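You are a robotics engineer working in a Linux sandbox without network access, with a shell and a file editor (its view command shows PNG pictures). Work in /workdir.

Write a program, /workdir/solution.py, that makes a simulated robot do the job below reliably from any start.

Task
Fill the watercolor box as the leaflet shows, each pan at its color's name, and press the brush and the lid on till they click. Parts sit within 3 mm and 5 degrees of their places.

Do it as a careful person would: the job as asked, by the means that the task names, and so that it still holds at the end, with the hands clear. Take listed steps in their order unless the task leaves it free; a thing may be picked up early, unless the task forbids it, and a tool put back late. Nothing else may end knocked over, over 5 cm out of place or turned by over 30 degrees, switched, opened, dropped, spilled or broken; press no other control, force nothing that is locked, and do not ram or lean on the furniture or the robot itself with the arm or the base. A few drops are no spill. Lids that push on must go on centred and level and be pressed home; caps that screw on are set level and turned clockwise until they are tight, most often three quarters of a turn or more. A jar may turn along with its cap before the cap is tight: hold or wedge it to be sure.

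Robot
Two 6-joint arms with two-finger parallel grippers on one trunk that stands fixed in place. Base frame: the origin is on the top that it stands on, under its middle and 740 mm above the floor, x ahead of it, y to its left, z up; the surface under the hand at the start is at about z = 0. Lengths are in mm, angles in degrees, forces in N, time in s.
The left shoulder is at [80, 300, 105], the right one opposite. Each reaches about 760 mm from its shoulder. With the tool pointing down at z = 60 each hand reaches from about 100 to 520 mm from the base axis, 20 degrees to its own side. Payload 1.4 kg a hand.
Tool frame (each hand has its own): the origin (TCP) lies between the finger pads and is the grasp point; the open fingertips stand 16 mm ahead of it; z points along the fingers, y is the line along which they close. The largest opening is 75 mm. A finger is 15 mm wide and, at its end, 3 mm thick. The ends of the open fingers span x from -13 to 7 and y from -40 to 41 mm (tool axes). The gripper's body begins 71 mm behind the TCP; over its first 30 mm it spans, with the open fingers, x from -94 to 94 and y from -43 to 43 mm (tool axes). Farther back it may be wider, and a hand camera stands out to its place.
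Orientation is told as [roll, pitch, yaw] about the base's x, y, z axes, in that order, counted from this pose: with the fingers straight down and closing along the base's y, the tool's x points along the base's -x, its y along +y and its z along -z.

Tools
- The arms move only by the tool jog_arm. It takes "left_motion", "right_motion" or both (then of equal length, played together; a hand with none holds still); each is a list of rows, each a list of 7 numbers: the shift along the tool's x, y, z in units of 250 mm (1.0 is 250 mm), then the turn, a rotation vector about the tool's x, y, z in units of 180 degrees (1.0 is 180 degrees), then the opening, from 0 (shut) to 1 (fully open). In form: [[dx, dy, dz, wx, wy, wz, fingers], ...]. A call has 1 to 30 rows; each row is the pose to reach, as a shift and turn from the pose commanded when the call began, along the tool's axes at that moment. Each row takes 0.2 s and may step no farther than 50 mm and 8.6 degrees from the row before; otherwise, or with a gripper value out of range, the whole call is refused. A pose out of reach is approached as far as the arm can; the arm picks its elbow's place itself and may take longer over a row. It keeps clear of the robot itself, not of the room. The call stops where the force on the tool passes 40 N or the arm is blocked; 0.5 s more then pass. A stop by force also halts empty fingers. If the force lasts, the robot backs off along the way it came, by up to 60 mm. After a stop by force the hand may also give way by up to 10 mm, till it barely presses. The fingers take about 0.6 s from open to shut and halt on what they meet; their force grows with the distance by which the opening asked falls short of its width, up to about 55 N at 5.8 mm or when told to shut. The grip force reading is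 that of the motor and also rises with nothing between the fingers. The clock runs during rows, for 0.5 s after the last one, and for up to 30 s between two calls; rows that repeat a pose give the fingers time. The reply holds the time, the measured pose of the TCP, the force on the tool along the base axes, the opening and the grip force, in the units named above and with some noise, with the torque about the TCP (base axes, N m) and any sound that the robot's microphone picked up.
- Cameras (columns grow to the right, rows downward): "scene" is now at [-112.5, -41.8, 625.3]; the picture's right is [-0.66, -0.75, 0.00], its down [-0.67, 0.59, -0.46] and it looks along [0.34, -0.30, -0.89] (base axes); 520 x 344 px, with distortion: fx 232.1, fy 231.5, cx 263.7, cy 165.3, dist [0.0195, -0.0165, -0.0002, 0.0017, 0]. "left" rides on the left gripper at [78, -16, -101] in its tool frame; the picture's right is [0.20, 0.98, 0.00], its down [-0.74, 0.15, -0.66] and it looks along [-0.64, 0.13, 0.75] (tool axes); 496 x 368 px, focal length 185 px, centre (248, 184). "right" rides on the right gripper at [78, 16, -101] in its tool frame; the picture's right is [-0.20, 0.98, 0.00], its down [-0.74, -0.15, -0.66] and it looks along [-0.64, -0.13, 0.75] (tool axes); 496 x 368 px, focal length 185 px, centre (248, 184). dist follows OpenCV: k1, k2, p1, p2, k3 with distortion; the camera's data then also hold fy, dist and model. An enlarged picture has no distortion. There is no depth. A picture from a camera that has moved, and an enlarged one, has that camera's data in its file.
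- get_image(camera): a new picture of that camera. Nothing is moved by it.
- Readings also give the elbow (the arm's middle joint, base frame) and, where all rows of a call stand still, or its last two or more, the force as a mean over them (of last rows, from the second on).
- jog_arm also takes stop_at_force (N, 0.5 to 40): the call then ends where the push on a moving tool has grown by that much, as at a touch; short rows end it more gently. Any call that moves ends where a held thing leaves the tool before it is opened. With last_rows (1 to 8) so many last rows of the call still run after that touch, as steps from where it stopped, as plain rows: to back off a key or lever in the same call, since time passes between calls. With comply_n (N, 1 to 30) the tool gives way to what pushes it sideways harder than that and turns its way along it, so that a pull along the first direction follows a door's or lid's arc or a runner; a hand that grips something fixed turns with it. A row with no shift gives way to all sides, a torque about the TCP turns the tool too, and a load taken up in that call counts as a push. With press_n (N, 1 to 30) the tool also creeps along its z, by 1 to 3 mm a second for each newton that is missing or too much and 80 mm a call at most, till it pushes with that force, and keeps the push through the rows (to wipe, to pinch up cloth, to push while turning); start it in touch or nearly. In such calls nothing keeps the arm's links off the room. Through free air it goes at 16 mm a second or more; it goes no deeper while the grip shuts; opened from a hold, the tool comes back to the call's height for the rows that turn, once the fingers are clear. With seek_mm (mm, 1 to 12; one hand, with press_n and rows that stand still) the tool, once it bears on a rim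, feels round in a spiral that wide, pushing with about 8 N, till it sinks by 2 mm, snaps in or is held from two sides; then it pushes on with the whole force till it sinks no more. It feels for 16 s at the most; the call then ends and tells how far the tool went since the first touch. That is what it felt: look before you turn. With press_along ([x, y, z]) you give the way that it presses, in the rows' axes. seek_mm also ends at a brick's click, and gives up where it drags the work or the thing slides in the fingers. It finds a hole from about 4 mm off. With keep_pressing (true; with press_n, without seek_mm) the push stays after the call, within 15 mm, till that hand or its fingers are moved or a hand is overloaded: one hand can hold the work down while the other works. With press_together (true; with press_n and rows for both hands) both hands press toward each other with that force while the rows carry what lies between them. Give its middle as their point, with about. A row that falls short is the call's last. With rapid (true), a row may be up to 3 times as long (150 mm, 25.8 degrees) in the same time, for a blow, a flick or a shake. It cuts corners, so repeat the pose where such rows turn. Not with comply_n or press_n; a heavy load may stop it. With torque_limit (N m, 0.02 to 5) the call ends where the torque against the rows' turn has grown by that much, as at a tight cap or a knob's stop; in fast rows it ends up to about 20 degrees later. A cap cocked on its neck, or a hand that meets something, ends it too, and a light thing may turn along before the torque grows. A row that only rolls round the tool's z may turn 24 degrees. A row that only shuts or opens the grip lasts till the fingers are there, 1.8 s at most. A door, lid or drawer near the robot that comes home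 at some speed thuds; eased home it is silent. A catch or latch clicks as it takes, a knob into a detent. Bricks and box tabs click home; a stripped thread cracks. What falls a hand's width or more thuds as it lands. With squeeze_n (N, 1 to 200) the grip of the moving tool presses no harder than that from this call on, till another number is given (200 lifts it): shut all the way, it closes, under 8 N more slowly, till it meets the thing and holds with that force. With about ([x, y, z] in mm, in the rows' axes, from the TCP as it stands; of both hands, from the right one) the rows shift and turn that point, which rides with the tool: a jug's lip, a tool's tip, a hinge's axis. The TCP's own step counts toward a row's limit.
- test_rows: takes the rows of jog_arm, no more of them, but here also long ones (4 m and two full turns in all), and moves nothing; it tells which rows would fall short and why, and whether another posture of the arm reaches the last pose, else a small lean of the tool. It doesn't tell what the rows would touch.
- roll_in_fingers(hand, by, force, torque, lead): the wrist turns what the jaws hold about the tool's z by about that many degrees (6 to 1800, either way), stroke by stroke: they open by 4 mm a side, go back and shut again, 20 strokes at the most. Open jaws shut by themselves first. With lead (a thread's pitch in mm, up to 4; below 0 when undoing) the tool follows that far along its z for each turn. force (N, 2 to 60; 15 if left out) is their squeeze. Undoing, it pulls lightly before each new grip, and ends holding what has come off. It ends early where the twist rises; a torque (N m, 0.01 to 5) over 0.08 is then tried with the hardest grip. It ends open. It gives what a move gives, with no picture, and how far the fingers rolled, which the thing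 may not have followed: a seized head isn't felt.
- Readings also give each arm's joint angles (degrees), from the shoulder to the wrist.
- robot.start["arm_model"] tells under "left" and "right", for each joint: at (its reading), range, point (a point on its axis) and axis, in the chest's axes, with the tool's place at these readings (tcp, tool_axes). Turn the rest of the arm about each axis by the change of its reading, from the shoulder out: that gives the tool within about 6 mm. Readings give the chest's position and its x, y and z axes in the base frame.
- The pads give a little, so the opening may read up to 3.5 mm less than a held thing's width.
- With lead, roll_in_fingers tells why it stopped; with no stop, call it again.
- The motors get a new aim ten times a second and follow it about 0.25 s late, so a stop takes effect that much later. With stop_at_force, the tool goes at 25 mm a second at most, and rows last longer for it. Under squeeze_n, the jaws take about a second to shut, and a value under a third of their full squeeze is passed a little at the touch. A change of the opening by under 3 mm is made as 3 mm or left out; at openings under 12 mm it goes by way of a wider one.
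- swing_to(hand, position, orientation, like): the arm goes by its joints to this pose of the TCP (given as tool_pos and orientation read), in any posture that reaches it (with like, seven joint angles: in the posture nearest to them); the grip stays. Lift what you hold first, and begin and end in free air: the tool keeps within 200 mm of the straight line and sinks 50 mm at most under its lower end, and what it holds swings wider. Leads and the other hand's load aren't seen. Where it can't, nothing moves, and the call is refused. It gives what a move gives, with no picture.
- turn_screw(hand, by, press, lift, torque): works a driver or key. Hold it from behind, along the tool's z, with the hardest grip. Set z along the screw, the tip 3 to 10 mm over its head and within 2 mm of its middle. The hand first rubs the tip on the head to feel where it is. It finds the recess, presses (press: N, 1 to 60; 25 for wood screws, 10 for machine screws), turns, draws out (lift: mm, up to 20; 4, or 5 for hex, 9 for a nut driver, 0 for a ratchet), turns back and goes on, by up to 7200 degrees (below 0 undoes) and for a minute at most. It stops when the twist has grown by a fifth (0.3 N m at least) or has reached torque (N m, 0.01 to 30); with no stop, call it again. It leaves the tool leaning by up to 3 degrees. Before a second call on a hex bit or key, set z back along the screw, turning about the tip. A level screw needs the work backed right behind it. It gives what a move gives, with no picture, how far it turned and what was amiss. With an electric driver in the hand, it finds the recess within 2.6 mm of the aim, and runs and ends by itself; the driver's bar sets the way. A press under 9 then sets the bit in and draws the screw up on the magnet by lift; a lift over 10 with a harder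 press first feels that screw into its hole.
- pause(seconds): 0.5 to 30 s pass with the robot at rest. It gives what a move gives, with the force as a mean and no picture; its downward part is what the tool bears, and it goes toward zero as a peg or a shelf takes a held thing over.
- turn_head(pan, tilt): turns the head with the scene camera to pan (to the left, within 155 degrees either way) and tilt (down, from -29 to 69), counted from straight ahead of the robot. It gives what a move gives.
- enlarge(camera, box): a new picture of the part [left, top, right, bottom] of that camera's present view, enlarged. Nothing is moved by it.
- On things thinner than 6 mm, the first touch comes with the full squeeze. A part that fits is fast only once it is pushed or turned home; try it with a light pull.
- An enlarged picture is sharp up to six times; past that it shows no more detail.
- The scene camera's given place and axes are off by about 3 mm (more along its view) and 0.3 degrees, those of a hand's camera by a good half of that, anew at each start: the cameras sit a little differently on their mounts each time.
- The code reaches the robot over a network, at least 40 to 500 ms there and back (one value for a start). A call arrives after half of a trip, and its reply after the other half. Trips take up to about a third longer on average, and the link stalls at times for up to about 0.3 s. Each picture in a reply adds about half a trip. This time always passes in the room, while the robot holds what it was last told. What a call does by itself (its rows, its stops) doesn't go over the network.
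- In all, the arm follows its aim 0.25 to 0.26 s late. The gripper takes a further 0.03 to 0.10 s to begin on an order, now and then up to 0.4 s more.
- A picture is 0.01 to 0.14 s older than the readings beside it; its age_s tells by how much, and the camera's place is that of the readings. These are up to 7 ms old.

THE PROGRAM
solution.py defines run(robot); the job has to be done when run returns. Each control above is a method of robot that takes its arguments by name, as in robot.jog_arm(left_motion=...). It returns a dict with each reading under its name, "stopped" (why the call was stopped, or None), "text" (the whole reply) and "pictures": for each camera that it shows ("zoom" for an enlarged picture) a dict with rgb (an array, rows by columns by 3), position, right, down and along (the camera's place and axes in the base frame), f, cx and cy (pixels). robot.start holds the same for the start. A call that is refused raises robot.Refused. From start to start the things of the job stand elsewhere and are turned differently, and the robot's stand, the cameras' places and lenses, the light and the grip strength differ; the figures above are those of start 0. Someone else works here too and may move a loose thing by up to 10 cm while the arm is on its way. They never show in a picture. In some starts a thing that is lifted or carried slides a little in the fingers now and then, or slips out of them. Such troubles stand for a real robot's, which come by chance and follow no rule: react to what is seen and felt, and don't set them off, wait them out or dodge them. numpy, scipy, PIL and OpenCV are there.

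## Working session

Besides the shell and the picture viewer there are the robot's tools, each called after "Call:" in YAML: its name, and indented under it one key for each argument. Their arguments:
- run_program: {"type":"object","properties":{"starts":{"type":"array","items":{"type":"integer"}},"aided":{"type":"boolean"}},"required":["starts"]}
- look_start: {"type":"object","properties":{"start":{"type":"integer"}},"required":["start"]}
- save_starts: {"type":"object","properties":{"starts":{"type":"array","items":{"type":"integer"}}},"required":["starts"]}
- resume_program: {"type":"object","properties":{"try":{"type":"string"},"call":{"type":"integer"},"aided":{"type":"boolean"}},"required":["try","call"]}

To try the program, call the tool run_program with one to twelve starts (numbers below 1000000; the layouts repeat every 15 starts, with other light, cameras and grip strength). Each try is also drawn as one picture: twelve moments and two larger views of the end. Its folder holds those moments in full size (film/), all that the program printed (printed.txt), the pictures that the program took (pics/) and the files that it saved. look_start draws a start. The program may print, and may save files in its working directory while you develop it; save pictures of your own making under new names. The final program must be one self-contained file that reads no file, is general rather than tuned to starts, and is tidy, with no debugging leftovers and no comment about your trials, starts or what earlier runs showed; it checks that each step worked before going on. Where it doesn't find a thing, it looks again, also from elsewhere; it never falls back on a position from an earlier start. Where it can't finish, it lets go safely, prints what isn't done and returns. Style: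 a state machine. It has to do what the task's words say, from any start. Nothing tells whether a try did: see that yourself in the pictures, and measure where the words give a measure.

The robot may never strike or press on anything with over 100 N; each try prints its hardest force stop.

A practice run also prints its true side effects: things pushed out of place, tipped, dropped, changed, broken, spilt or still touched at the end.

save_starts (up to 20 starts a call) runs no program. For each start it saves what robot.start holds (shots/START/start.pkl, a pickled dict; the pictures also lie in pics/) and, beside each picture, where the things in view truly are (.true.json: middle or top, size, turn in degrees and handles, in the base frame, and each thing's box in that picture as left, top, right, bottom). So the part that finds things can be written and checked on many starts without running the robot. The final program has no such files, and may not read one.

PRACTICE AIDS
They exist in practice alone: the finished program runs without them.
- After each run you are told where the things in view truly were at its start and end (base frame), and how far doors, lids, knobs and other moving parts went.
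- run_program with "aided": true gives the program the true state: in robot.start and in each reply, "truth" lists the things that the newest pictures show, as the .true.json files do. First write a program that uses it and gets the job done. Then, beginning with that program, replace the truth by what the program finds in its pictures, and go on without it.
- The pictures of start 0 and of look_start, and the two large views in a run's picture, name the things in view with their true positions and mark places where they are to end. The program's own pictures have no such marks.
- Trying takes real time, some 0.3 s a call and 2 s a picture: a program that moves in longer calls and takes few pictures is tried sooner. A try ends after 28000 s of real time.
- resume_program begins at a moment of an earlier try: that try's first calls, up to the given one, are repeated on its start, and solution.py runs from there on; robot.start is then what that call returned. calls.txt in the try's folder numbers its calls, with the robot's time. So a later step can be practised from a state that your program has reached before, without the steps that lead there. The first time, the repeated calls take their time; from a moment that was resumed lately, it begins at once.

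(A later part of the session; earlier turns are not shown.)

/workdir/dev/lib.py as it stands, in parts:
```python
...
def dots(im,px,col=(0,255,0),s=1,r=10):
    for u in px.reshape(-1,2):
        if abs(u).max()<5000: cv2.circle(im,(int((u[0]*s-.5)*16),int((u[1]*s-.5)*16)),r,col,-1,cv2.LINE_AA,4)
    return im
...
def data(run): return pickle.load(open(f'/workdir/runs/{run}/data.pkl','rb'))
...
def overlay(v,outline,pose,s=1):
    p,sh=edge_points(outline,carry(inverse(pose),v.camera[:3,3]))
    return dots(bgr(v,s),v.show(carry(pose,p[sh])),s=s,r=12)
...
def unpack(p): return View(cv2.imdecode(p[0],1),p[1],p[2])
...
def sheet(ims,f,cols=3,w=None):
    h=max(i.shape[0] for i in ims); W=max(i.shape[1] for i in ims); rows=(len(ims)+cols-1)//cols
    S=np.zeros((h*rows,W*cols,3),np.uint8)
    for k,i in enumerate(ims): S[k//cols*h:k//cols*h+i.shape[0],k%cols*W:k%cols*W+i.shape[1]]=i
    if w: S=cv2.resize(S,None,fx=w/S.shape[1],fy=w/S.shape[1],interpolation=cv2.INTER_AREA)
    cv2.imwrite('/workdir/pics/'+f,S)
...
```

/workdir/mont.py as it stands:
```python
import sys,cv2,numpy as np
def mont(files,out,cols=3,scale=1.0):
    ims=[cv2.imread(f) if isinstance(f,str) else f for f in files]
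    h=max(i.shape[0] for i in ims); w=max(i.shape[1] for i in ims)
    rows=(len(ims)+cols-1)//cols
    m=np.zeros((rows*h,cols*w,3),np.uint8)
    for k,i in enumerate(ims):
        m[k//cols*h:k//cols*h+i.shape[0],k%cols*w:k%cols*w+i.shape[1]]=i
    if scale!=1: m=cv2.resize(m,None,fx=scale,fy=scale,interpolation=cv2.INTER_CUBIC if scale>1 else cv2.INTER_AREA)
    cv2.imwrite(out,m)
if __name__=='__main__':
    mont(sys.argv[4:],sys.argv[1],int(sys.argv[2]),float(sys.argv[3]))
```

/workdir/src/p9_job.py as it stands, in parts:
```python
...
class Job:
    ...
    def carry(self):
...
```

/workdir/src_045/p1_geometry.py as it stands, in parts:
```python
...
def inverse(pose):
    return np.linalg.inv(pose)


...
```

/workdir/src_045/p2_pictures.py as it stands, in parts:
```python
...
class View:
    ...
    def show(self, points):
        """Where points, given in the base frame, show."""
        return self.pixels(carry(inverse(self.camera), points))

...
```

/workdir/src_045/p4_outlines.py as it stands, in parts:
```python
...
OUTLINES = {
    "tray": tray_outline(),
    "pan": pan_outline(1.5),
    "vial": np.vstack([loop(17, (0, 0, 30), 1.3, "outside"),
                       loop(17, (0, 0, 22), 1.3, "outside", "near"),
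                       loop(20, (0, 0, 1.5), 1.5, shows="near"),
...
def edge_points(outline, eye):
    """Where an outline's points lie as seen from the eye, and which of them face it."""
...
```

```bash
cd /workdir; grep -E "FAULT|!!|STOP|TAMP|heard" runs/046_*/log.txt | cut -c6-150 | sed 's/log.txt//' 
```

```text
046_start55/:   0     0 FAULTS {'cup', 'purple'} {'green'} [True]
046_start55/: 162   243 !! pink: it does not show in the fingers
046_start55/: 280   378   FAULT rim purple [-1.7  2. ]
046_start55/: 299   389 !! purple: it does not sit in its place
046_start55/: 414   504   FAULT drop green (214,-30,58.3|14)
046_start55/: 417   511 !! green: the fingers do not hold it
046_start55/: 516   617 !! dish: the fingers did not get down beside it
046_start55/: 575   697   FAULT rim cup [-3.4 -0. ]
046_start55/: 594   709 !! cup: it does not sit in its place
046_start55/: 682   835   FAULT no press
046_start55/: 682   835   FAULT no press
046_start55/: 684   835 TAMP brush left
046_start55/: 695   850    heard: snap
046_start55/: 767   972    heard: snap
046_start55/: 770   978 !! The box is filled and closed.
046_start56/:   0     0 FAULTS {'blue', 'dish'} {'green'} [False]
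046_start56/: 237   244   FAULT rim blue [-2.1  3.9]
046_start56/: 257   258 !! blue: it does not sit in its place
046_start56/: 294   297   FAULT drop green (293,-155,53.9|37)
046_start56/: 297   305 !! green: the fingers do not hold it
046_start56/: 303   310 !! green: it is not where it was
046_start56/: 400   407   FAULT rim dish [-3.5  2.2]
046_start56/: 419   418 !! dish: it does not sit in its place
046_start56/: 493   488    heard: snap
046_start56/: 522   518    heard: snap
046_start56/: 525   524 !! The box is filled and closed.
046_start59/:   0     0 FAULTS {'dish', 'blue'} set() [True]
046_start59/: 212   318   FAULT rim blue [ 4.3 -0.4]
046_start59/: 232   339 !! blue: it does not sit in its place
046_start59/: 348   507   FAULT rim dish [3.4 0.9]
046_start59/: 363   521 !! dish: it does not sit in its place
046_start59/: 438   619   FAULT no press
046_start59/: 438   619   FAULT no press
046_start59/: 440   619 TAMP brush right
046_start59/: 450   637    heard: snap
046_start59/: 479   681    heard: snap
046_start59/: 482   688 !! The box is filled and closed.
046_start60/:   0     0 FAULTS {'vial', 'brown'} set() [True]
046_start60/: 195   283   FAULT rim brown [-2.4  2.2]
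046_start60/: 210   297 !! brown: it does not sit in its place
046_start60/: 329   449   FAULT rim vial [-1.6 -4.6]
046_start60/: 344   462 !! vial: it does not sit in its place
046_start60/: 416   564 !! vial: it, or the tray, is nowhere to be seen
046_start60/: 481   650 !! vial: it, or the tray, is nowhere to be seen
046_start60/: 549   747 !! vial: it, or the tray, is nowhere to be seen
046_start60/: 625   842   FAULT no press
046_start60/: 625   842   FAULT no press
046_start60/: 640   854   FAULT no press
046_start60/: 640   854   FAULT no press
046_start60/: 642   854 TAMP brush right
046_start60/: 655   874    heard: snap
046_start60/: 657   880 !! Not done: vial, lid
046_start61/:   0     0 FAULTS {'green', 'vial'} {'green'} [False]
046_start61/: 115   146 !! red: it is not where it was
046_start61/: 322   411   FAULT drop green (228,-44,54.8|49)
046_start61/: 325   416 !! green: the fingers do not hold it
046_start61/: 396   526 !! green: it, or the tray, is nowhere to be seen
046_start61/: 463   632 !! green: it, or the tray, is nowhere to be seen
046_start61/: 530   740 !! green: it, or the tray, is nowhere to be seen
046_start61/: 573   795   FAULT rim vial [-0.   2.5]
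046_start61/: 592   810 !! vial: it does not sit in its place
046_start61/: 704   953 !! brush: the tray does not show
046_start61/: 744  1007 !! brush: the tray does not show
046_start61/: 760  1034    heard: thud
046_start61/: 762  1038 !! Not done: green, brush, lid
046_start62/:   0     0 FAULTS {'purple', 'cup'} {'brown'} [True]
046_start62/: 150   204   FAULT rim purple [ 0.8 -2.7]
046_start62/: 169   216 !! purple: it does not sit in its place
046_start62/: 231   281   FAULT drop brown (332,-178,47.6|-81)
046_start62/: 234   286 !! brown: the fingers do not hold it
046_start62/: 435   504   FAULT rim cup [-1.9  2.7]
046_start62/: 490   592   FAULT no press
046_start62/: 490   592   FAULT no press
046_start62/: 505   602   FAULT no press
046_start62/: 505   602   FAULT no press
046_start62/: 507   602 TAMP brush left
046_start62/: 519   618    heard: snap
046_start62/: 593   744    heard: snap
046_start62/: 596   750 !! The box is filled and closed.
046_start64/:   0     0 FAULTS {'dish', 'pink'} {'teal'} [True]
046_start64/:  66   116   FAULT rim pink [ 2.5 -3.3]
046_start64/:  85   133 !! pink: it does not sit in its place
046_start64/: 223   325   FAULT drop teal (372,-6,52.1|-46)
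046_start64/: 226   331 !! teal: the fingers do not hold it
046_start64/: 316   448 !! blue: the right arm does not reach there
046_start64/: 452   631   FAULT rim dish [-2.7 -1.9]
046_start64/: 471   647 !! dish: it does not sit in its place
046_start64/: 551   746   FAULT no press
046_start64/: 551   746   FAULT no press
046_start64/: 553   746 TAMP brush right
046_start64/: 556   753 !! brush: the right arm does not reach there
046_start64/: 558   763 !! Not done: brush, lid
046_start66/:   0     0 FAULTS {'cup', 'orange'} set() [True]
046_start66/:  49    91 !! orange: the tray does not show
046_start66/:  64   105   FAULT rim orange [4.8 0.6]
046_start66/:  83   119 !! orange: it does not sit in its place
046_start66/: 389   472   FAULT rim cup [2.1 4.2]
046_start66/: 404   484 !! cup: it does not sit in its place
046_start66/: 448   533   FAULT no press
046_start66/: 448   533   FAULT no press
046_start66/: 463   542   FAULT no press
046_start66/: 463   542   FAULT no press
046_start66/: 474   549   FAULT no press
046_start66/: 474   549   FAULT no press
046_start66/: 485   556   FAULT no press
046_start66/: 485   556   FAULT no press
046_start66/: 487   556 TAMP brush right
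046_start66/: 498   572    heard: snap
046_start66/: 500   577 !! Not done: orange, lid
046_start67/:   0     0 FAULTS {'dish', 'orange'} set() [False]
046_start67/:  49    92   FAULT rim orange [-2.1 -2.6]
046_start67/:  68   102 !! orange: it does not sit in its place
046_start67/: 236   252 !! brown: it is not where it was
046_start67/: 379   391   FAULT rim dish [-2.4 -2.1]
046_start67/: 396   400 !! dish: it does not sit in its place
046_start67/: 480   496    heard: snap
046_start67/: 598   727    heard: snap
046_start67/: 601   733 !! The box is filled and closed.
046_start70/:   0     0 FAULTS {'dish', 'purple'} set() [False]
046_start70/: 245   384   FAULT rim purple [ 0.5 -3.4]
046_start70/: 264   399 !! purple: it does not sit in its place
046_start70/: 504   677   FAULT rim dish [1.5 4.5]
046_start70/: 523   694 !! dish: it does not sit in its place
046_start70/: 632   867    heard: snap
046_start70/: 700   994    heard: snap
046_start70/: 703  1001 !! The box is filled and closed.
046_start78/:   0     0 FAULTS {'cup', 'orange'} set() [False]
046_start78/:  39    78   FAULT rim orange [-4.4 -1.8]
046_start78/:  54    91 !! orange: it does not sit in its place
046_start78/: 193   251 !! red: it does not go into its pocket
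046_start78/: 445   560   FAULT rim cup [-4.4  1.4]
046_start78/: 485   602    heard: snap
046_start78/: 495   621    STOP stopped in row 5 (right hand): the held thing left the tool; the commanded pose is now the measured one
046_start78/: 495   621 !! lid: the fingers do not hold it
046_start78/: 547   689    heard: snap
046_start78/: 550   696 !! The box is filled and closed.
046_start80/:   0     0 FAULTS {'cup', 'pink'} {'teal'} [True]
046_start80/: 102   145   FAULT rim pink [-1.5  3.7]
046_start80/: 121   156 !! pink: it does not sit in its place
046_start80/: 149   178 !! yellow: it is not where it was
046_start80/: 223   254 !! purple: the fingers did not get down beside it
046_start80/: 261   294   FAULT drop teal (327,157,51.2|-143)
046_start80/: 264   297 !! teal: the fingers do not hold it
046_start80/: 480   505   FAULT rim cup [3.  2.3]
046_start80/: 518   536   FAULT no press
046_start80/: 518   536   FAULT no press
046_start80/: 520   536 TAMP brush left
046_start80/: 532   549    heard: snap
046_start80/: 566   585    heard: snap
046_start80/: 569   592 !! The box is filled and closed.
```

```bash
cd /workdir; echo 64; sed -n '/CLIP/,$p' runs/046_start64/log.txt | cut -c1-200 | head -50; grep -B22 -A14 "blue: the right" runs/046_start64/log.txt | cut -c1-200; echo 66; grep -A28 "FAULT rim orange" runs/046_start66/log.txt | cut -c1-200
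```

```text
64
 539   736 CLIP brush right
 541   737   tray 0.91/0.80/1 [-0.9 -0.9  0.  -0.1  0.1  0.1]
 542   737   load True 0.95/0.59/1 [ 1.  -0.1 -1.8  0.   0.5  0.1] w 8.5
 542   737   offset [-0.8 -0.5 14.8 -0.3  0.2 -0.2] F [0.6, 1.1, 1.0] [ 0.9 -0.2 14. ]
 544   740   tray 0.91/0.79/1 [-1.2 -0.7  0.2  0.1  0.1  0.1]
 544   740   offset [-0.5  0.1 12.1 -0.1  0.1 -0.1] F [-0.1, 2.1, 0.6] [ 1.   0.8 12. ]
 546   741   tray 0.92/0.80/1 [-0.7 -1.1  0.3 -0.   0.1  0. ]
 546   741   offset [-0.3  0.5 13.3  0.   0.1 -0.1] F [-0.6, -0.2, -0.4] [ 1.   0.8 13. ]
 548   743   tray 0.91/0.80/1 [-0.6 -1.6  0.1 -0.   0.1  0. ]
 548   743   offset [-0.4  0.2 14.8 -0.   0.1  0.3] F [0.0, 0.7, -0.1] [ 1.   0.8 14. ]
 550   746   tray 0.93/0.78/1 [-0.9 -0.9  0.   0.2  0.1  0.1]
 551   746   load True 0.85/0.60/1 [ 1.  -0.1 -1.8  0.   0.4  0.1] w 8.5
 551   746   offset [ 0.2 -0.2  3.1 -0.2  0.1 -0.1] F [0.1, 0.4, 1.0] [ 1.9 -0.2  3. ]
 551   746   FAULT no press
 551   746   FAULT no press
 552   746   tray 0.91/0.78/1 [-0.9 -0.9  0.   0.2  0.1  0.1]
 553   746   load True 0.83/0.60/1 [ 1.  -0.1 -1.8  0.   0.3  0.1] w 8.5
 553   746   offset [ 0.2 -0.3  3.1 -0.2 -0.1 -0.1] F [0.1, 0.4, 1.0] [ 1.9 -0.2  3. ]
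 553   746 TAMP brush right
 556   753 !! brush: the right arm does not reach there
 556   753 RECOVER brush right
 556   753 CHOOSE brush right
 556   753 PREPARE brush right
 556   753 CHOOSE brush right
 556   753 FINISH lid right
 558   763   go right True [  0. -40.  90.  84.   0.   0.]
 558   763 !! Not done: brush, lid
 292   421   go right True [47. 51. 45. 75. -2. 92.]
 293   421   see True 1.00/1.00/2 (374,114,0.0|139) (374,113,-0.5|139) true [377.0, 112.0, 7.0] yaw -41.0 tilt 0 z [0.0, 14.0]
 293   421 GRASP blue right
 298   428   load True 0.92/0.91/1 [-1.   0.   2.1 -1.9 -0.2  2.5] w 35.8
 299   430 CARRY blue right
 300   433   go right True [28. 38. 65. 74. -3. 32.]
 301   433   tray 0.83/0.71/1 [0.8 0.3 0.4 0.1 0.1 0.1]
 302   433   load True 0.87/0.89/1 [-1.1  0.1  2.1 -2.2 -0.1  2.7] w 35.8
 302   433   offset [-1.2 -2.1 39.8 -0.6  0.2  0. ] F [6.8, 4.5, 0.2] [ 0.1 -2.7 38.8]
 303   435 INSERT blue right
 305   436   tray 0.86/0.63/1 [ 1.5 -0.7  0.1  0.2 -0.1 -0.1]
 306   436   load True 0.92/0.88/1 [-1.1  0.1  2.3 -2.2 -0.2  2.7] w 35.8
 306   436   offset [ 0.1  0.8  9.5  0.1 -0.1  0.1] F [1.1, 0.4, 1.0] [1.3 0.2 7.8]
 308   439   tray 0.87/0.61/1 [ 1.3 -0.7  0.   0.2 -0.  -0. ]
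 308   439   offset [-0.1  0.7  7.9  0.  -0.1  0.1] F [0.3, -0.1, 0.4] [1.3 0.2 6.8]
 310   441   tray 0.86/0.61/1 [ 1.8 -1.5  0.4  0.2 -0.1 -0.1]
 310   441   offset [-0.7  0.3  7.4 -0.   0.   0.1] F [2.3, 1.6, 0.4] [ 0.2 -0.7  5.8]
 312   442   tray 0.87/0.63/1 [ 1.5 -1.7  0.2  0.2 -0.1 -0.1]
 312   442   offset [ 0.5  0.2  8.7  0.1 -0.1  0.1] F [-2.1, -1.6, -0.9] [ 1.2 -0.8  7.8]
 314   445   tray 0.86/0.62/1 [ 0.7  0.1 -1.5  0.1 -0.   0.2]
 315   445   load True 0.96/0.91/1 [-0.8  0.1  2.5 -1.5 -3.   1.6] w 35.5
 315   445   offset [-0.6 -0.1  5.   1.  -2.3 -1.7] F [3.4, 1.1, 11.4] [ 0.2 -0.7  3.8]
 316   448 !! blue: the right arm does not reach there
 316   448 RECOVER blue right
 316   448 REROUTE blue right
 317   450 CARRY blue right
 318   452   go right True [ 44.  13. 104.  62.  -4.  49.]
 319   452   load True 0.86/0.91/1 [-0.8  0.   2.4 -1.5 -3.1  1.5] w 35.5
 319   452   offset [ 2.2 -2.4 40.9 -0.3 -0.7  0.1] F [2.6, 3.0, 0.2] [-156.7   23.5   30.8]
 320   452   bare True
 321   454 SET_DOWN blue right
 325   459   see True 1.00/1.00/2 (240,-60,0.0|0) (240,-61,-0.3|-2) true [243.0, -62.0, 7.0] yaw -2.0 tilt 0 z [0.0, 14.0]
 325   459 CHOOSE blue right
 325   459 PREPARE blue right
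 325   459   plan right cost 1.4 w 36 lean 0 tip [0.  0.  7.3] spot None 
 325   459 REACH blue right
 326   463   go right True [ 46.  12. 105.  62.  -2.  52.]
66
  64   105   FAULT rim orange [4.8 0.6]
  66   106   tray 0.65/0.72/1 [2.1 0.6 0.1 0.  0.1 0.3]
  67   106   load True 1.00/0.73/1 [-0.1 -0.3  0.7 -0.4  0.2 -0. ] w 23.2
  67   106   offset [ 1.9  0.8  6.4  0.1 -0.  -0.2] F [3.8, -1.2, 0.1] [2.6 0.8 5.8]
  69   108   tray 0.67/0.73/1 [1.8 0.6 0.1 0.1 0.1 0.3]
  69   108   offset [ 5.7  0.1  7.9 -0.2 -0.  -0.1] F [-0.6, 0.2, 0.5] [ 6.1 -0.2  7.8]
  71   109   tray 0.65/0.72/1 [ 0.7  0.4 -0.1  0.1  0.   0.1]
  71   109   offset [ 5.4  1.   8.2  0.2  0.  -0.1] F [-5.5, 0.7, -0.7] [5.8 0.7 7.8]
  73   110   tray 0.66/0.73/1 [ 0.6  0.5 -0.1  0.2  0.   0.1]
  73   110   offset [ 5.5  0.5  8.5  0.1  0.  -0.1] F [-3.4, 0.2, -1.4] [5.8 0.7 8.8]
  75   112   tray 0.65/0.72/1 [ 0.  -0.  -0.2  0.1  0.1  0.1]
  76   112   load True 0.99/0.72/1 [-0.1 -0.3  0.7 -0.5  0.2 -0. ] w 23.2
  76   112   offset [ 5.4  0.8  5.8 -0.2 -0.1  0.3] F [4.2, 0.0, 5.9] [5.8 0.7 5.8]
  76   112 RELEASE orange right
  78   115 CHECK orange right
  79   115   tray 0.67/0.86/1 [ 0.3  0.   0.4  0.1 -0.   0.1]
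  80   115   astray 1.00/0.98/11 1.00 (436,-330,12.1|72) tilt 23 true [436.0, -330.0, 19.0] yaw -108.0 tilt 23 z [7.0, 30.0]
  80   115   seated 1.00 [  7.6   0.1   3.5  -0.1 -22.8  -0.3] [ 5.8  0.7 -1.2] true [436.0, -330.0, 19.0] yaw -108.0 tilt 23 z [7.0, 30.0]
  81   119   go right True [  0.  37.  64.  77.  -0. -30.]
  82   119   tray 0.69/0.90/1 [ 1.8  0.8 -0.1 -0.1  0.1  0.3]
  83   119   astray 1.00/0.96/11 1.00 (436,-328,11.8|72) tilt 23 true [436.0, -330.0, 19.0] yaw -108.0 tilt 23 z [7.0, 30.0]
  83   119   seated 1.00 [  8.    0.1   3.6  -0.  -23.1  -0.5] [ 5.8  0.7 -1.2] true [436.0, -330.0, 19.0] yaw -108.0 tilt 23 z [7.0, 30.0]
  83   119 !! orange: it does not sit in its place
  83   119 RECOVER orange right
  83   119 CHOOSE orange right
  83   119 PREPARE orange right
  83   119   plan right cost 36.7 w 4 lean 10 tip [42.5  0.  18. ] spot (420,-280,0.0|72) 
  83   119 REACH tray right
  84   124   go right True [ 8. 38. 60. 72.  4. 29.]
```

```bash
cd /workdir; echo 61; sed -n '/PREPARE brush/,$p' runs/046_start61/log.txt | cut -c1-170 | head -70; echo 55; grep -B14 -A22 "does not show in" runs/046_start55/log.txt | cut -c1-170
```

```text
61
 684   922 PREPARE brush left
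 684   922   plan left cost 1.0 w 10 lean 0 tip [ 0.   0.  -2.7] spot None 
 684   922 REACH brush left
 686   932   go left True [  9.  17.  97.  65.   0. -60.]
 687   932   see True 0.94/1.00/8 (379,311,17.0|67) (378,312,16.3|68) true [385.0, 310.0, 17.0] yaw 68.0 tilt 0 z [12.0, 22.0]
 687   932 GRASP brush left
 691   937   load True 0.99/0.50/1 [-0.3 -0.   0.4  0.   1.7  0.1] w 8.6
 692   939 CARRY brush left
 693   942   go left True [-60.  27.  82.  69.   1. -51.]
 694   942   tray 0.88/0.91/1 [ 0.9  0.2  0.  -0.1 -0.3  0.1]
 695   942   load True 0.99/0.51/1 [-0.4  0.   0.7  0.   1.7  0.2] w 8.6
 695   942   offset [-1.3  0.3 39.4 -0.   0.7  0.2] F [-3.5, 4.2, -1.8] [-1.7  0.5 40. ]
 696   944 CLIP brush left
 698   945   tray 0.92/0.91/1 [-1.9  1.2 -5.1  0.5  0.1 -0.1]
 699   945   load True 0.89/0.49/4 [ 1.8  0.3  3.1 -0.1 27.5 -0.6] w 8.6
 699   945   offset [ 2.7  1.1 26.7 -0.3 25.8 -1. ] F [1.6, 1.8, 25.9] [ 1.3  1.  29. ]
 704   953   tray 0.57/0.86/26 None
 704   953 !! brush: the tray does not show
 704   953 RECOVER brush left
 704   953 REROUTE brush left
 706   959   go left True [  1. -40.  90.  85.   1.   1.]
 715   959   search tray:7 gree:?
 715   959 CARRY brush left
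 716   973   go left True [-43.  -6. 127.  37. -17. -42.]
 717   973   load False 0.06/0.47/4 [ 1.8  0.3  3.1 -0.1 27.5 -0.6] w 8.8
 717   973   offset [-10.7  -2.9  36.9  -0.2  -0.   -0.3] F [-0.2, -0.2, 1.9] [ 46.8 163.4  29. ]
 718   973   bare True
 719   975 SET_DOWN brush left
 723   979   see True 0.90/1.00/12 (300,120,9.0|0) (294,120,5.0|-0) true [302.0, 119.0, 5.0] yaw 0.0 tilt 0 z [0.0, 10.0]
 723   979 CHOOSE brush left
 723   979 PREPARE brush left
 723   979   plan left cost 2.3 w 10 lean 0 tip [ 0.   0.  -2.7] spot None 
 723   979 REACH brush left
 724   985   go left True [-32.  15. 103.  61.   1. -34.]
 725   985   see True 0.92/0.98/12 (294,120,5.0|-0) (295,119,4.3|0) true [302.0, 119.0, 5.0] yaw 0.0 tilt 0 z [0.0, 10.0]
 725   985 GRASP brush left
 731   992   load True 0.97/0.51/1 [0.2 0.  1.4 0.  1.  0.1] w 8.6
 732   994 CARRY brush left
 733   996   go left True [-59.  27.  81.  70.   1. -51.]
 734   996   tray 0.88/0.90/1 [ 0.3 -2.7 -0.3 -0.1 -0.2  0.3]
 735   996   load True 0.94/0.51/1 [0.1 0.  1.5 0.  1.3 0.2] w 8.6
 735   996   offset [-0.1  2.1 44.4 -0.   0.8 -0.1] F [-3.3, 3.9, -1.9] [-1.   2.6 45. ]
 736   998 CLIP brush left
 738   999   tray 0.90/0.89/1 [-2.1  0.2 -4.   0.4 -0.  -0.2]
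 739   999   load True 0.88/0.51/4 [ 1.5  0.1  4.1 -0.1 25.8 -0.5] w 8.6
 739   999   offset [ 1.8  3.  25.7 -0.3 24.5 -0.8] F [1.4, 3.0, 25.3] [ 0.8  3.9 27. ]
 744  1007   tray 0.68/0.83/26 None
 744  1007 !! brush: the tray does not show
 744  1007 RECOVER brush left
 744  1007 REROUTE brush left
 746  1013   go left True [  2. -39.  90.  84.   2.   2.]
 755  1013   search tray:7 gree:?
 755  1013 FINISH brush left
 760  1034    heard: thud
 762  1038   go left True [ -1. -40.  90.  84.  -1.  -1.]
 762  1038 !! Not done: green, brush, lid
55
 149   234   load True 0.73/0.74/4 [ 0.1 -1.5  0.5 -0.3 -1.1  0.6] w 22.9
 149   234   offset [ -2.1 -15.3  38.8   0.3  -0.5   1. ] F [-3.0, -2.2, -1.2] [ -1.6 -15.4  38.8]
 150   236 INSERT pink right
 152   237   tray 0.68/0.67/1 [-0.4 -0.2  0.  -0.2 -0.1 -0. ]
 153   237   load True 0.73/0.74/4 [ 0.1 -1.6  0.5 -0.3 -1.   0.5] w 22.9
 153   237   offset [ 1.3  0.6  7.7  0.   0.1 -0.5] F [0.1, -0.7, 0.6] [2.3 1.7 7.8]
 155   238   tray 0.67/0.67/1 [-0.7 -0.   0.1 -0.2 -0.   0. ]
 155   238   offset [ 0.4  0.1  7.2 -0.1 -0.  -0.1] F [-0.1, -1.1, 0.5] [1.6 0.4 6.8]
 157   240   tray 0.65/0.67/1 [-0.9 -0.2  0.1 -0.2 -0.   0. ]
 157   240   offset [-0.9  0.2  8.5  0.   0.1  0. ] F [-1.3, -1.3, -1.8] [-0.6  0.7  7.8]
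 159   241   tray 0.66/0.67/1 [ 0.1  0.4  0.2 -0.3 -0.  -0.1]
 159   241   offset [-0.6 -0.1  8.1  0.  -0.   0. ] F [0.9, 0.8, 0.6] [0.7 0.1 7.8]
 161   243   tray 0.68/0.68/1 [-0.3  0.3 -0.1 -0.3 -0.1 -0.1]
 162   243   load False 0.37/0.73/4 [ 0.1 -1.6  0.5 -0.3 -1.   0.5] w 22.9
 162   243 !! pink: it does not show in the fingers
 162   243 RECOVER pink right
 162   243 REROUTE pink right
 163   245 CARRY pink right
 164   250   go right True [ 68. -18. 138.  27. -11. -20.]
 165   250   load True 0.88/0.76/1 [ 0.1 -1.4  0.5 -0.2 -1.   0.4] w 22.9
 165   250   offset [  0.4 -13.5  36.7  -0.2   0.1  -0.5] F [0.2, 1.3, 0.6] [ -42.2 -311.4   27.8]
 166   250   bare True
 167   251 SET_DOWN pink right
 171   255   see True 1.00/1.00/2 (140,-20,0.0|0) (140,-18,0.1|-0) true [140.0, -16.0, 7.0] yaw -180.0 tilt 0 z [0.0, 14.0]
 171   255 CHOOSE pink right
 171   255 PREPARE pink right
 171   255   plan right cost 1.4 w 24 lean 0 tip [0.  0.  7.3] spot None 
 171   255 REACH pink right
 172   259   go right True [ 76.  16.  99.  64.   1. -17.]
 173   259   see True 1.00/1.00/2 (140,-18,0.1|-0) (140,-18,0.2|0) true [140.0, -16.0, 7.0] yaw -180.0 tilt 0 z [0.0, 14.0]
 173   259 GRASP pink right
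 177   264   load True 0.97/0.75/1 [-0.1  1.4  0.5  0.2  0.  -0.2] w 23.1
 178   265 CARRY pink right
 179   269   go right True [17. 35. 71. 74.  3. 32.]
 180   269   tray 0.89/0.73/1 [-0.3 -0.3  0.1 -0.  -0.   0. ]
 181   269   load True 0.99/0.73/1 [-0.   1.4  0.5  0.2 -0.  -0.3] w 23.1
 181   269   offset [ 1.4 -0.  40.5  0.3  0.  -0. ] F [5.7, 1.5, 1.0] [ 1.9 -0.5 40.8]
```

```bash
cd /workdir; echo 78; sed -n '/PREPARE red/,/RELEASE red/p' runs/046_start78/log.txt | grep -v "  tray " | cut -c1-170 | head -64; sed -n '/PREPARE lid/,$p' runs/046_start78/log.txt | cut -c1-170 | head -30
```

```text
78
 123   174 PREPARE red right
 123   174   plan right cost 4.4 w 36 lean 20 tip [0.  0.  9.2] spot None 
 123   174 REACH red right
 125   182   go right True [ 51.  51.  44.  66.  -9. -30.]
 126   182   see True 1.00/1.00/2 (376,110,0.0|82) (377,114,-0.3|83) true [385.0, 115.0, 7.0] yaw 82.0 tilt 0 z [0.0, 14.0]
 126   182 GRASP red right
 130   187   load True 0.99/0.80/1 [ 0.9 -0.1  2.5  0.1 -0.3  0. ] w 34.9
 131   189 CARRY red right
 132   192   go right True [ 19. -12. 127.  60. -18. -78.]
 134   192   load True 0.89/0.84/1 [ 0.6  0.   2.8  0.1 -0.5 -0.1] w 34.9
 134   192   offset [ 9.9  1.8 38.4 -0.1  0.4 -0.1] F [2.0, 0.7, 1.6] [ 9.2  1.8 37.8]
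 135   194 INSERT red right
 138   196   load True 0.99/0.87/1 [ 0.5  0.   2.7  0.1 -0.2 -0.1] w 34.9
 138   196   offset [ 0.6  0.5  7.7  0.1 -0.1  0.1] F [-0.5, 1.0, 0.8] [-0.  -0.2  6.8]
 140   198   offset [ 0.8  0.1  7.9 -0.  -0.1 -0. ] F [0.5, -0.7, -1.0] [-0.  -0.2  7.8]
 142   199   offset [ 0.3  1.   8.8  0.1 -0.  -0.1] F [-1.3, -1.1, 0.1] [0.1 0.8 8.8]
 144   201   offset [ 0.  -0.8  7.6 -0.1 -0.1 -0.1] F [2.5, 0.3, -0.1] [-0.1 -1.2  6.8]
 147   203   load True 0.95/0.69/4 [ 4.1 -0.   2.5 -0.1 -6.6 -0.1] w 34.9
 147   203   offset [-3.8 -0.1  1.4  0.2  6.4 -0.1] F [-1.8, -0.5, 11.0] [-1.  -0.1  0.8]
 151   206   load True 0.94/0.87/1 [ 2.  -0.   1.8 -0.1 -1.  -0.2] w 34.9
 151   206   offset [ 1.5  1.8 10.   5.2  2.5 -0.3] F [2.1, 0.9, 0.2] [3.1 0.5 8.8]
 153   209   offset [-1.9  2.9 12.1  5.5  8.4 -0.1] F [-0.8, -1.2, -0.2] [0.2 1.8 9.8]
 155   210   offset [-1.6  1.  10.7  5.3  8.4 -0.1] F [1.4, 0.5, 1.2] [ 1.  -0.3  8.8]
 157   212   offset [-2.3  2.5 12.1  5.7  8.6  0.3] F [0.1, -0.2, 0.4] [0.1 0.8 9.8]
 160   216   load True 0.93/0.68/1 [ 4.3  0.   2.8  0.  -7.7 -0.2] w 34.9
 160   216   offset [-3.3 -0.3  1.6  0.4  7.2 -0.1] F [-3.0, -2.0, 6.7] [-0.  -0.2  0.8]
 164   220   load True 0.91/0.86/1 [ 2.2  0.   1.8 -0.1 -1.2 -0.2] w 34.9
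 164   220   offset [  4.7   2.2  11.3   5.4 -14.7  -0.1] F [2.4, 1.2, 0.0] [3.2 1.4 7.8]
 166   222   offset [ 3.   1.2 11.3  5.9 -9.  -0.3] F [1.8, 2.6, 0.2] [3.1 0.5 8.8]
 168   224   offset [ 1.7  2.3 11.2  5.7 -8.1 -0. ] F [-2.1, -0.4, 0.2] [1.2 1.7 8.8]
 171   228   load True 0.94/0.68/1 [ 4.1 -0.   2.5 -0.2 -6.8 -0. ] w 34.9
 171   228   offset [-3.7 -0.4  1.5 -0.1  6.2  0.1] F [-3.2, -0.2, 6.7] [-1.1 -1.1  0.8]
 175   232   load True 0.95/0.87/1 [ 2.  -0.   1.9 -0.1 -1.  -0.2] w 34.9
 175   232   offset [ 3.5  1.9 10.7  5.3  2.  -0.6] F [1.3, 1.8, 0.4] [5.2 1.2 9.8]
 177   234   offset [-1.6  2.1 11.   5.4  8.2 -0.1] F [2.1, 0.1, 0.3] [0.1 0.8 8.8]
 180   238   load True 0.84/0.87/1 [ 2.2 -0.   2.1 -0.2  0.6 -0.2] w 34.9
 180   238   offset [ 0.1 -0.8  4.4  0.3 -1.2 -0.2] F [-2.6, -1.8, 17.8] [ 1.9 -1.4  3.8]
 184   242   load True 0.90/0.88/1 [ 2.4  0.   1.5 -0.1  2.3 -0.2] w 34.9
 184   242   offset [ 2.8  1.6 10.   5.5 -9.7  0.3] F [3.1, 1.1, 1.3] [3.1 0.5 7.8]
 186   244   offset [ 1.9  2.4 12.   5.7 -8.9 -0.1] F [1.9, 1.2, 0.1] [3.2 1.4 9.8]
 188   245   offset [ 1.7  1.1 10.9  5.5 -8.4 -0.2] F [0.7, 1.7, 1.4] [3.1 0.5 8.8]
 190   247   offset [ 1.9  2.3 11.8  5.6 -8.5  0.1] F [-1.9, 0.3, 0.1] [3.2 1.4 9.8]
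 193   251   load True 0.92/0.86/1 [ 2.3  0.   1.6 -0.   2.3 -0.2] w 34.9
 193   251   offset [-3.6 -2.5  3.9 -1.1  1.7 -0.7] F [-1.6, -1.0, 17.8] [-1.3 -3.1  4.8]
 193   251 !! red: it does not go into its pocket
 193   251 RECOVER red right
 193   251 REROUTE red right
 194   254 CARRY red right
 195   258   go right True [  5.  -5. 125.  38.   3.   4.]
 196   258   load True 0.83/0.84/4 [ 0.4  0.1  2.8  0.   2.7 -0.1] w 34.9
 196   258   offset [-10.3  -1.   40.2  -0.3   0.3   0.5] F [-1.9, 0.9, 0.0] [83.1 82.5 31.8]
 197   258   bare True
 198   260 SET_DOWN red right
 202   265   see True 1.00/1.00/2 (360,-280,0.0|0) (361,-280,0.2|-0) true [368.0, -277.0, 7.0] yaw 0.0 tilt 0 z [0.0, 14.0]
 202   265 CHOOSE red right
 202   265 PREPARE red right
 202   265   plan right cost 1.4 w 36 lean 0 tip [0.  0.  7.3] spot None 
 202   265 REACH red right
 203   268   go right True [ 4. 18. 97. 64.  1.  4.]
 204   268   see True 1.00/1.00/2 (361,-280,0.2|-0) (359,-280,-0.3|-0) true [368.0, -277.0, 7.0] yaw 0.0 tilt 0 z [0.0, 14.0]
 204   268 GRASP red right
 208   274   load True 1.00/0.82/1 [-0.5 -0.   0.6 -0.2  0.2  0.1] w 34.9
 209   276 CARRY red right
 210   280   go right True [ 36.  -5. 121.  63.   1. -61.]
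 487   606 PREPARE lid right
 487   606   plan right cost 0.5 w 14 lean 0 tip [ 0.  0. 44.] spot None 
 487   606 REACH lid right
 489   613   go right True [-60.  24.  75.  79.   2.  29.]
 490   613   see True 1.00/1.00/2 (244,-591,0.0|91) (245,-594,-0.1|90) true [253.0, -592.0, 30.0] yaw 90.0 tilt 0 z [0.0, 60.0]
 490   613 GRASP lid right
 494   619   load True 0.81/0.68/1 [ 0.3  0.2  1.4 -0.   0.3  0.3] w 13.7
 495   621    STOP stopped in row 5 (right hand): the held thing left the tool; the commanded pose is now the measured one
 495   621 !! lid: the fingers do not hold it
 495   621 RECOVER lid right
 495   621 RETRIEVE lid right
 496   623 CHOOSE lid right
 496   623 FIND lid right
 497   626   go right True [  0. -40.  90.  84.   0.   0.]
 506   626   search lid:?
 507   637   go left True [ 62. -40.  90.  84.   2.   2.]
 508   639   go right True [-61. -40.  90.  84.  -0.  -1.]
 517   639   search lid:?
 518   649   go left True [  0. -40.  90.  84.  -0.  -1.]
 519   651   go right True [ -1. -40.  90.  84.  -1.  -0.]
 520   655   go right True [-56.  13.  72.  79.   2.   1.]
 521   655   search lid:8
 521   655 PREPARE lid right
 521   655   plan right cost 0.6 w 14 lean 0 tip [ 0.  0. 44.] spot None 
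 521   655 REACH lid right
 522   658   go right True [-60.  26.  74.  79.   3.  30.]
 523   658   see True 1.00/1.00/2 (246,-596,0.0|90) (246,-598,0.0|90) true [254.0, -595.0, 30.0] yaw 90.0 tilt 0 z [0.0, 60.0]
 523   658 GRASP lid right
 527   663   load True 0.89/0.62/1 [-0.3  0.1 -0.4 -0.1 -0.1  0.2] w 13.7
 528   666 CARRY lid right
```

```bash
cd /workdir/dev; cat > v9.py <<'EOF'
from lib import *
ims=[]
for spec in sys.argv[1:]:
    run,kind,*calls=spec.split(':'); D=[d for d in data(run) if d[1]!='scene']
    for n in map(int,calls):
        i=[k for k,d in enumerate(D) if d[0]==n][0]; d=D[i]; v=unpack(d[2]); nxt=D[i+1]
        a=overlay(v,OUTLINES[kind],d[3]@d[5],1)
        if nxt[5] is not None:
            p,sh=edge_points(OUTLINES[kind],carry(inverse(d[3]@nxt[5]),v.camera[:3,3])); dots(a,v.show(carry(d[3]@nxt[5],p[sh])),(255,0,255),r=12)
        cv2.putText(a,f'{run}@{n}',(3,14),0,.5,(0,255,255),1); ims.append(a)
sheet(ims,'a.png',3)
EOF
python3 v9.py 046_start78:pan:138:147:151 046_start55:pan:149:153:162
```

```text
(no output)
```

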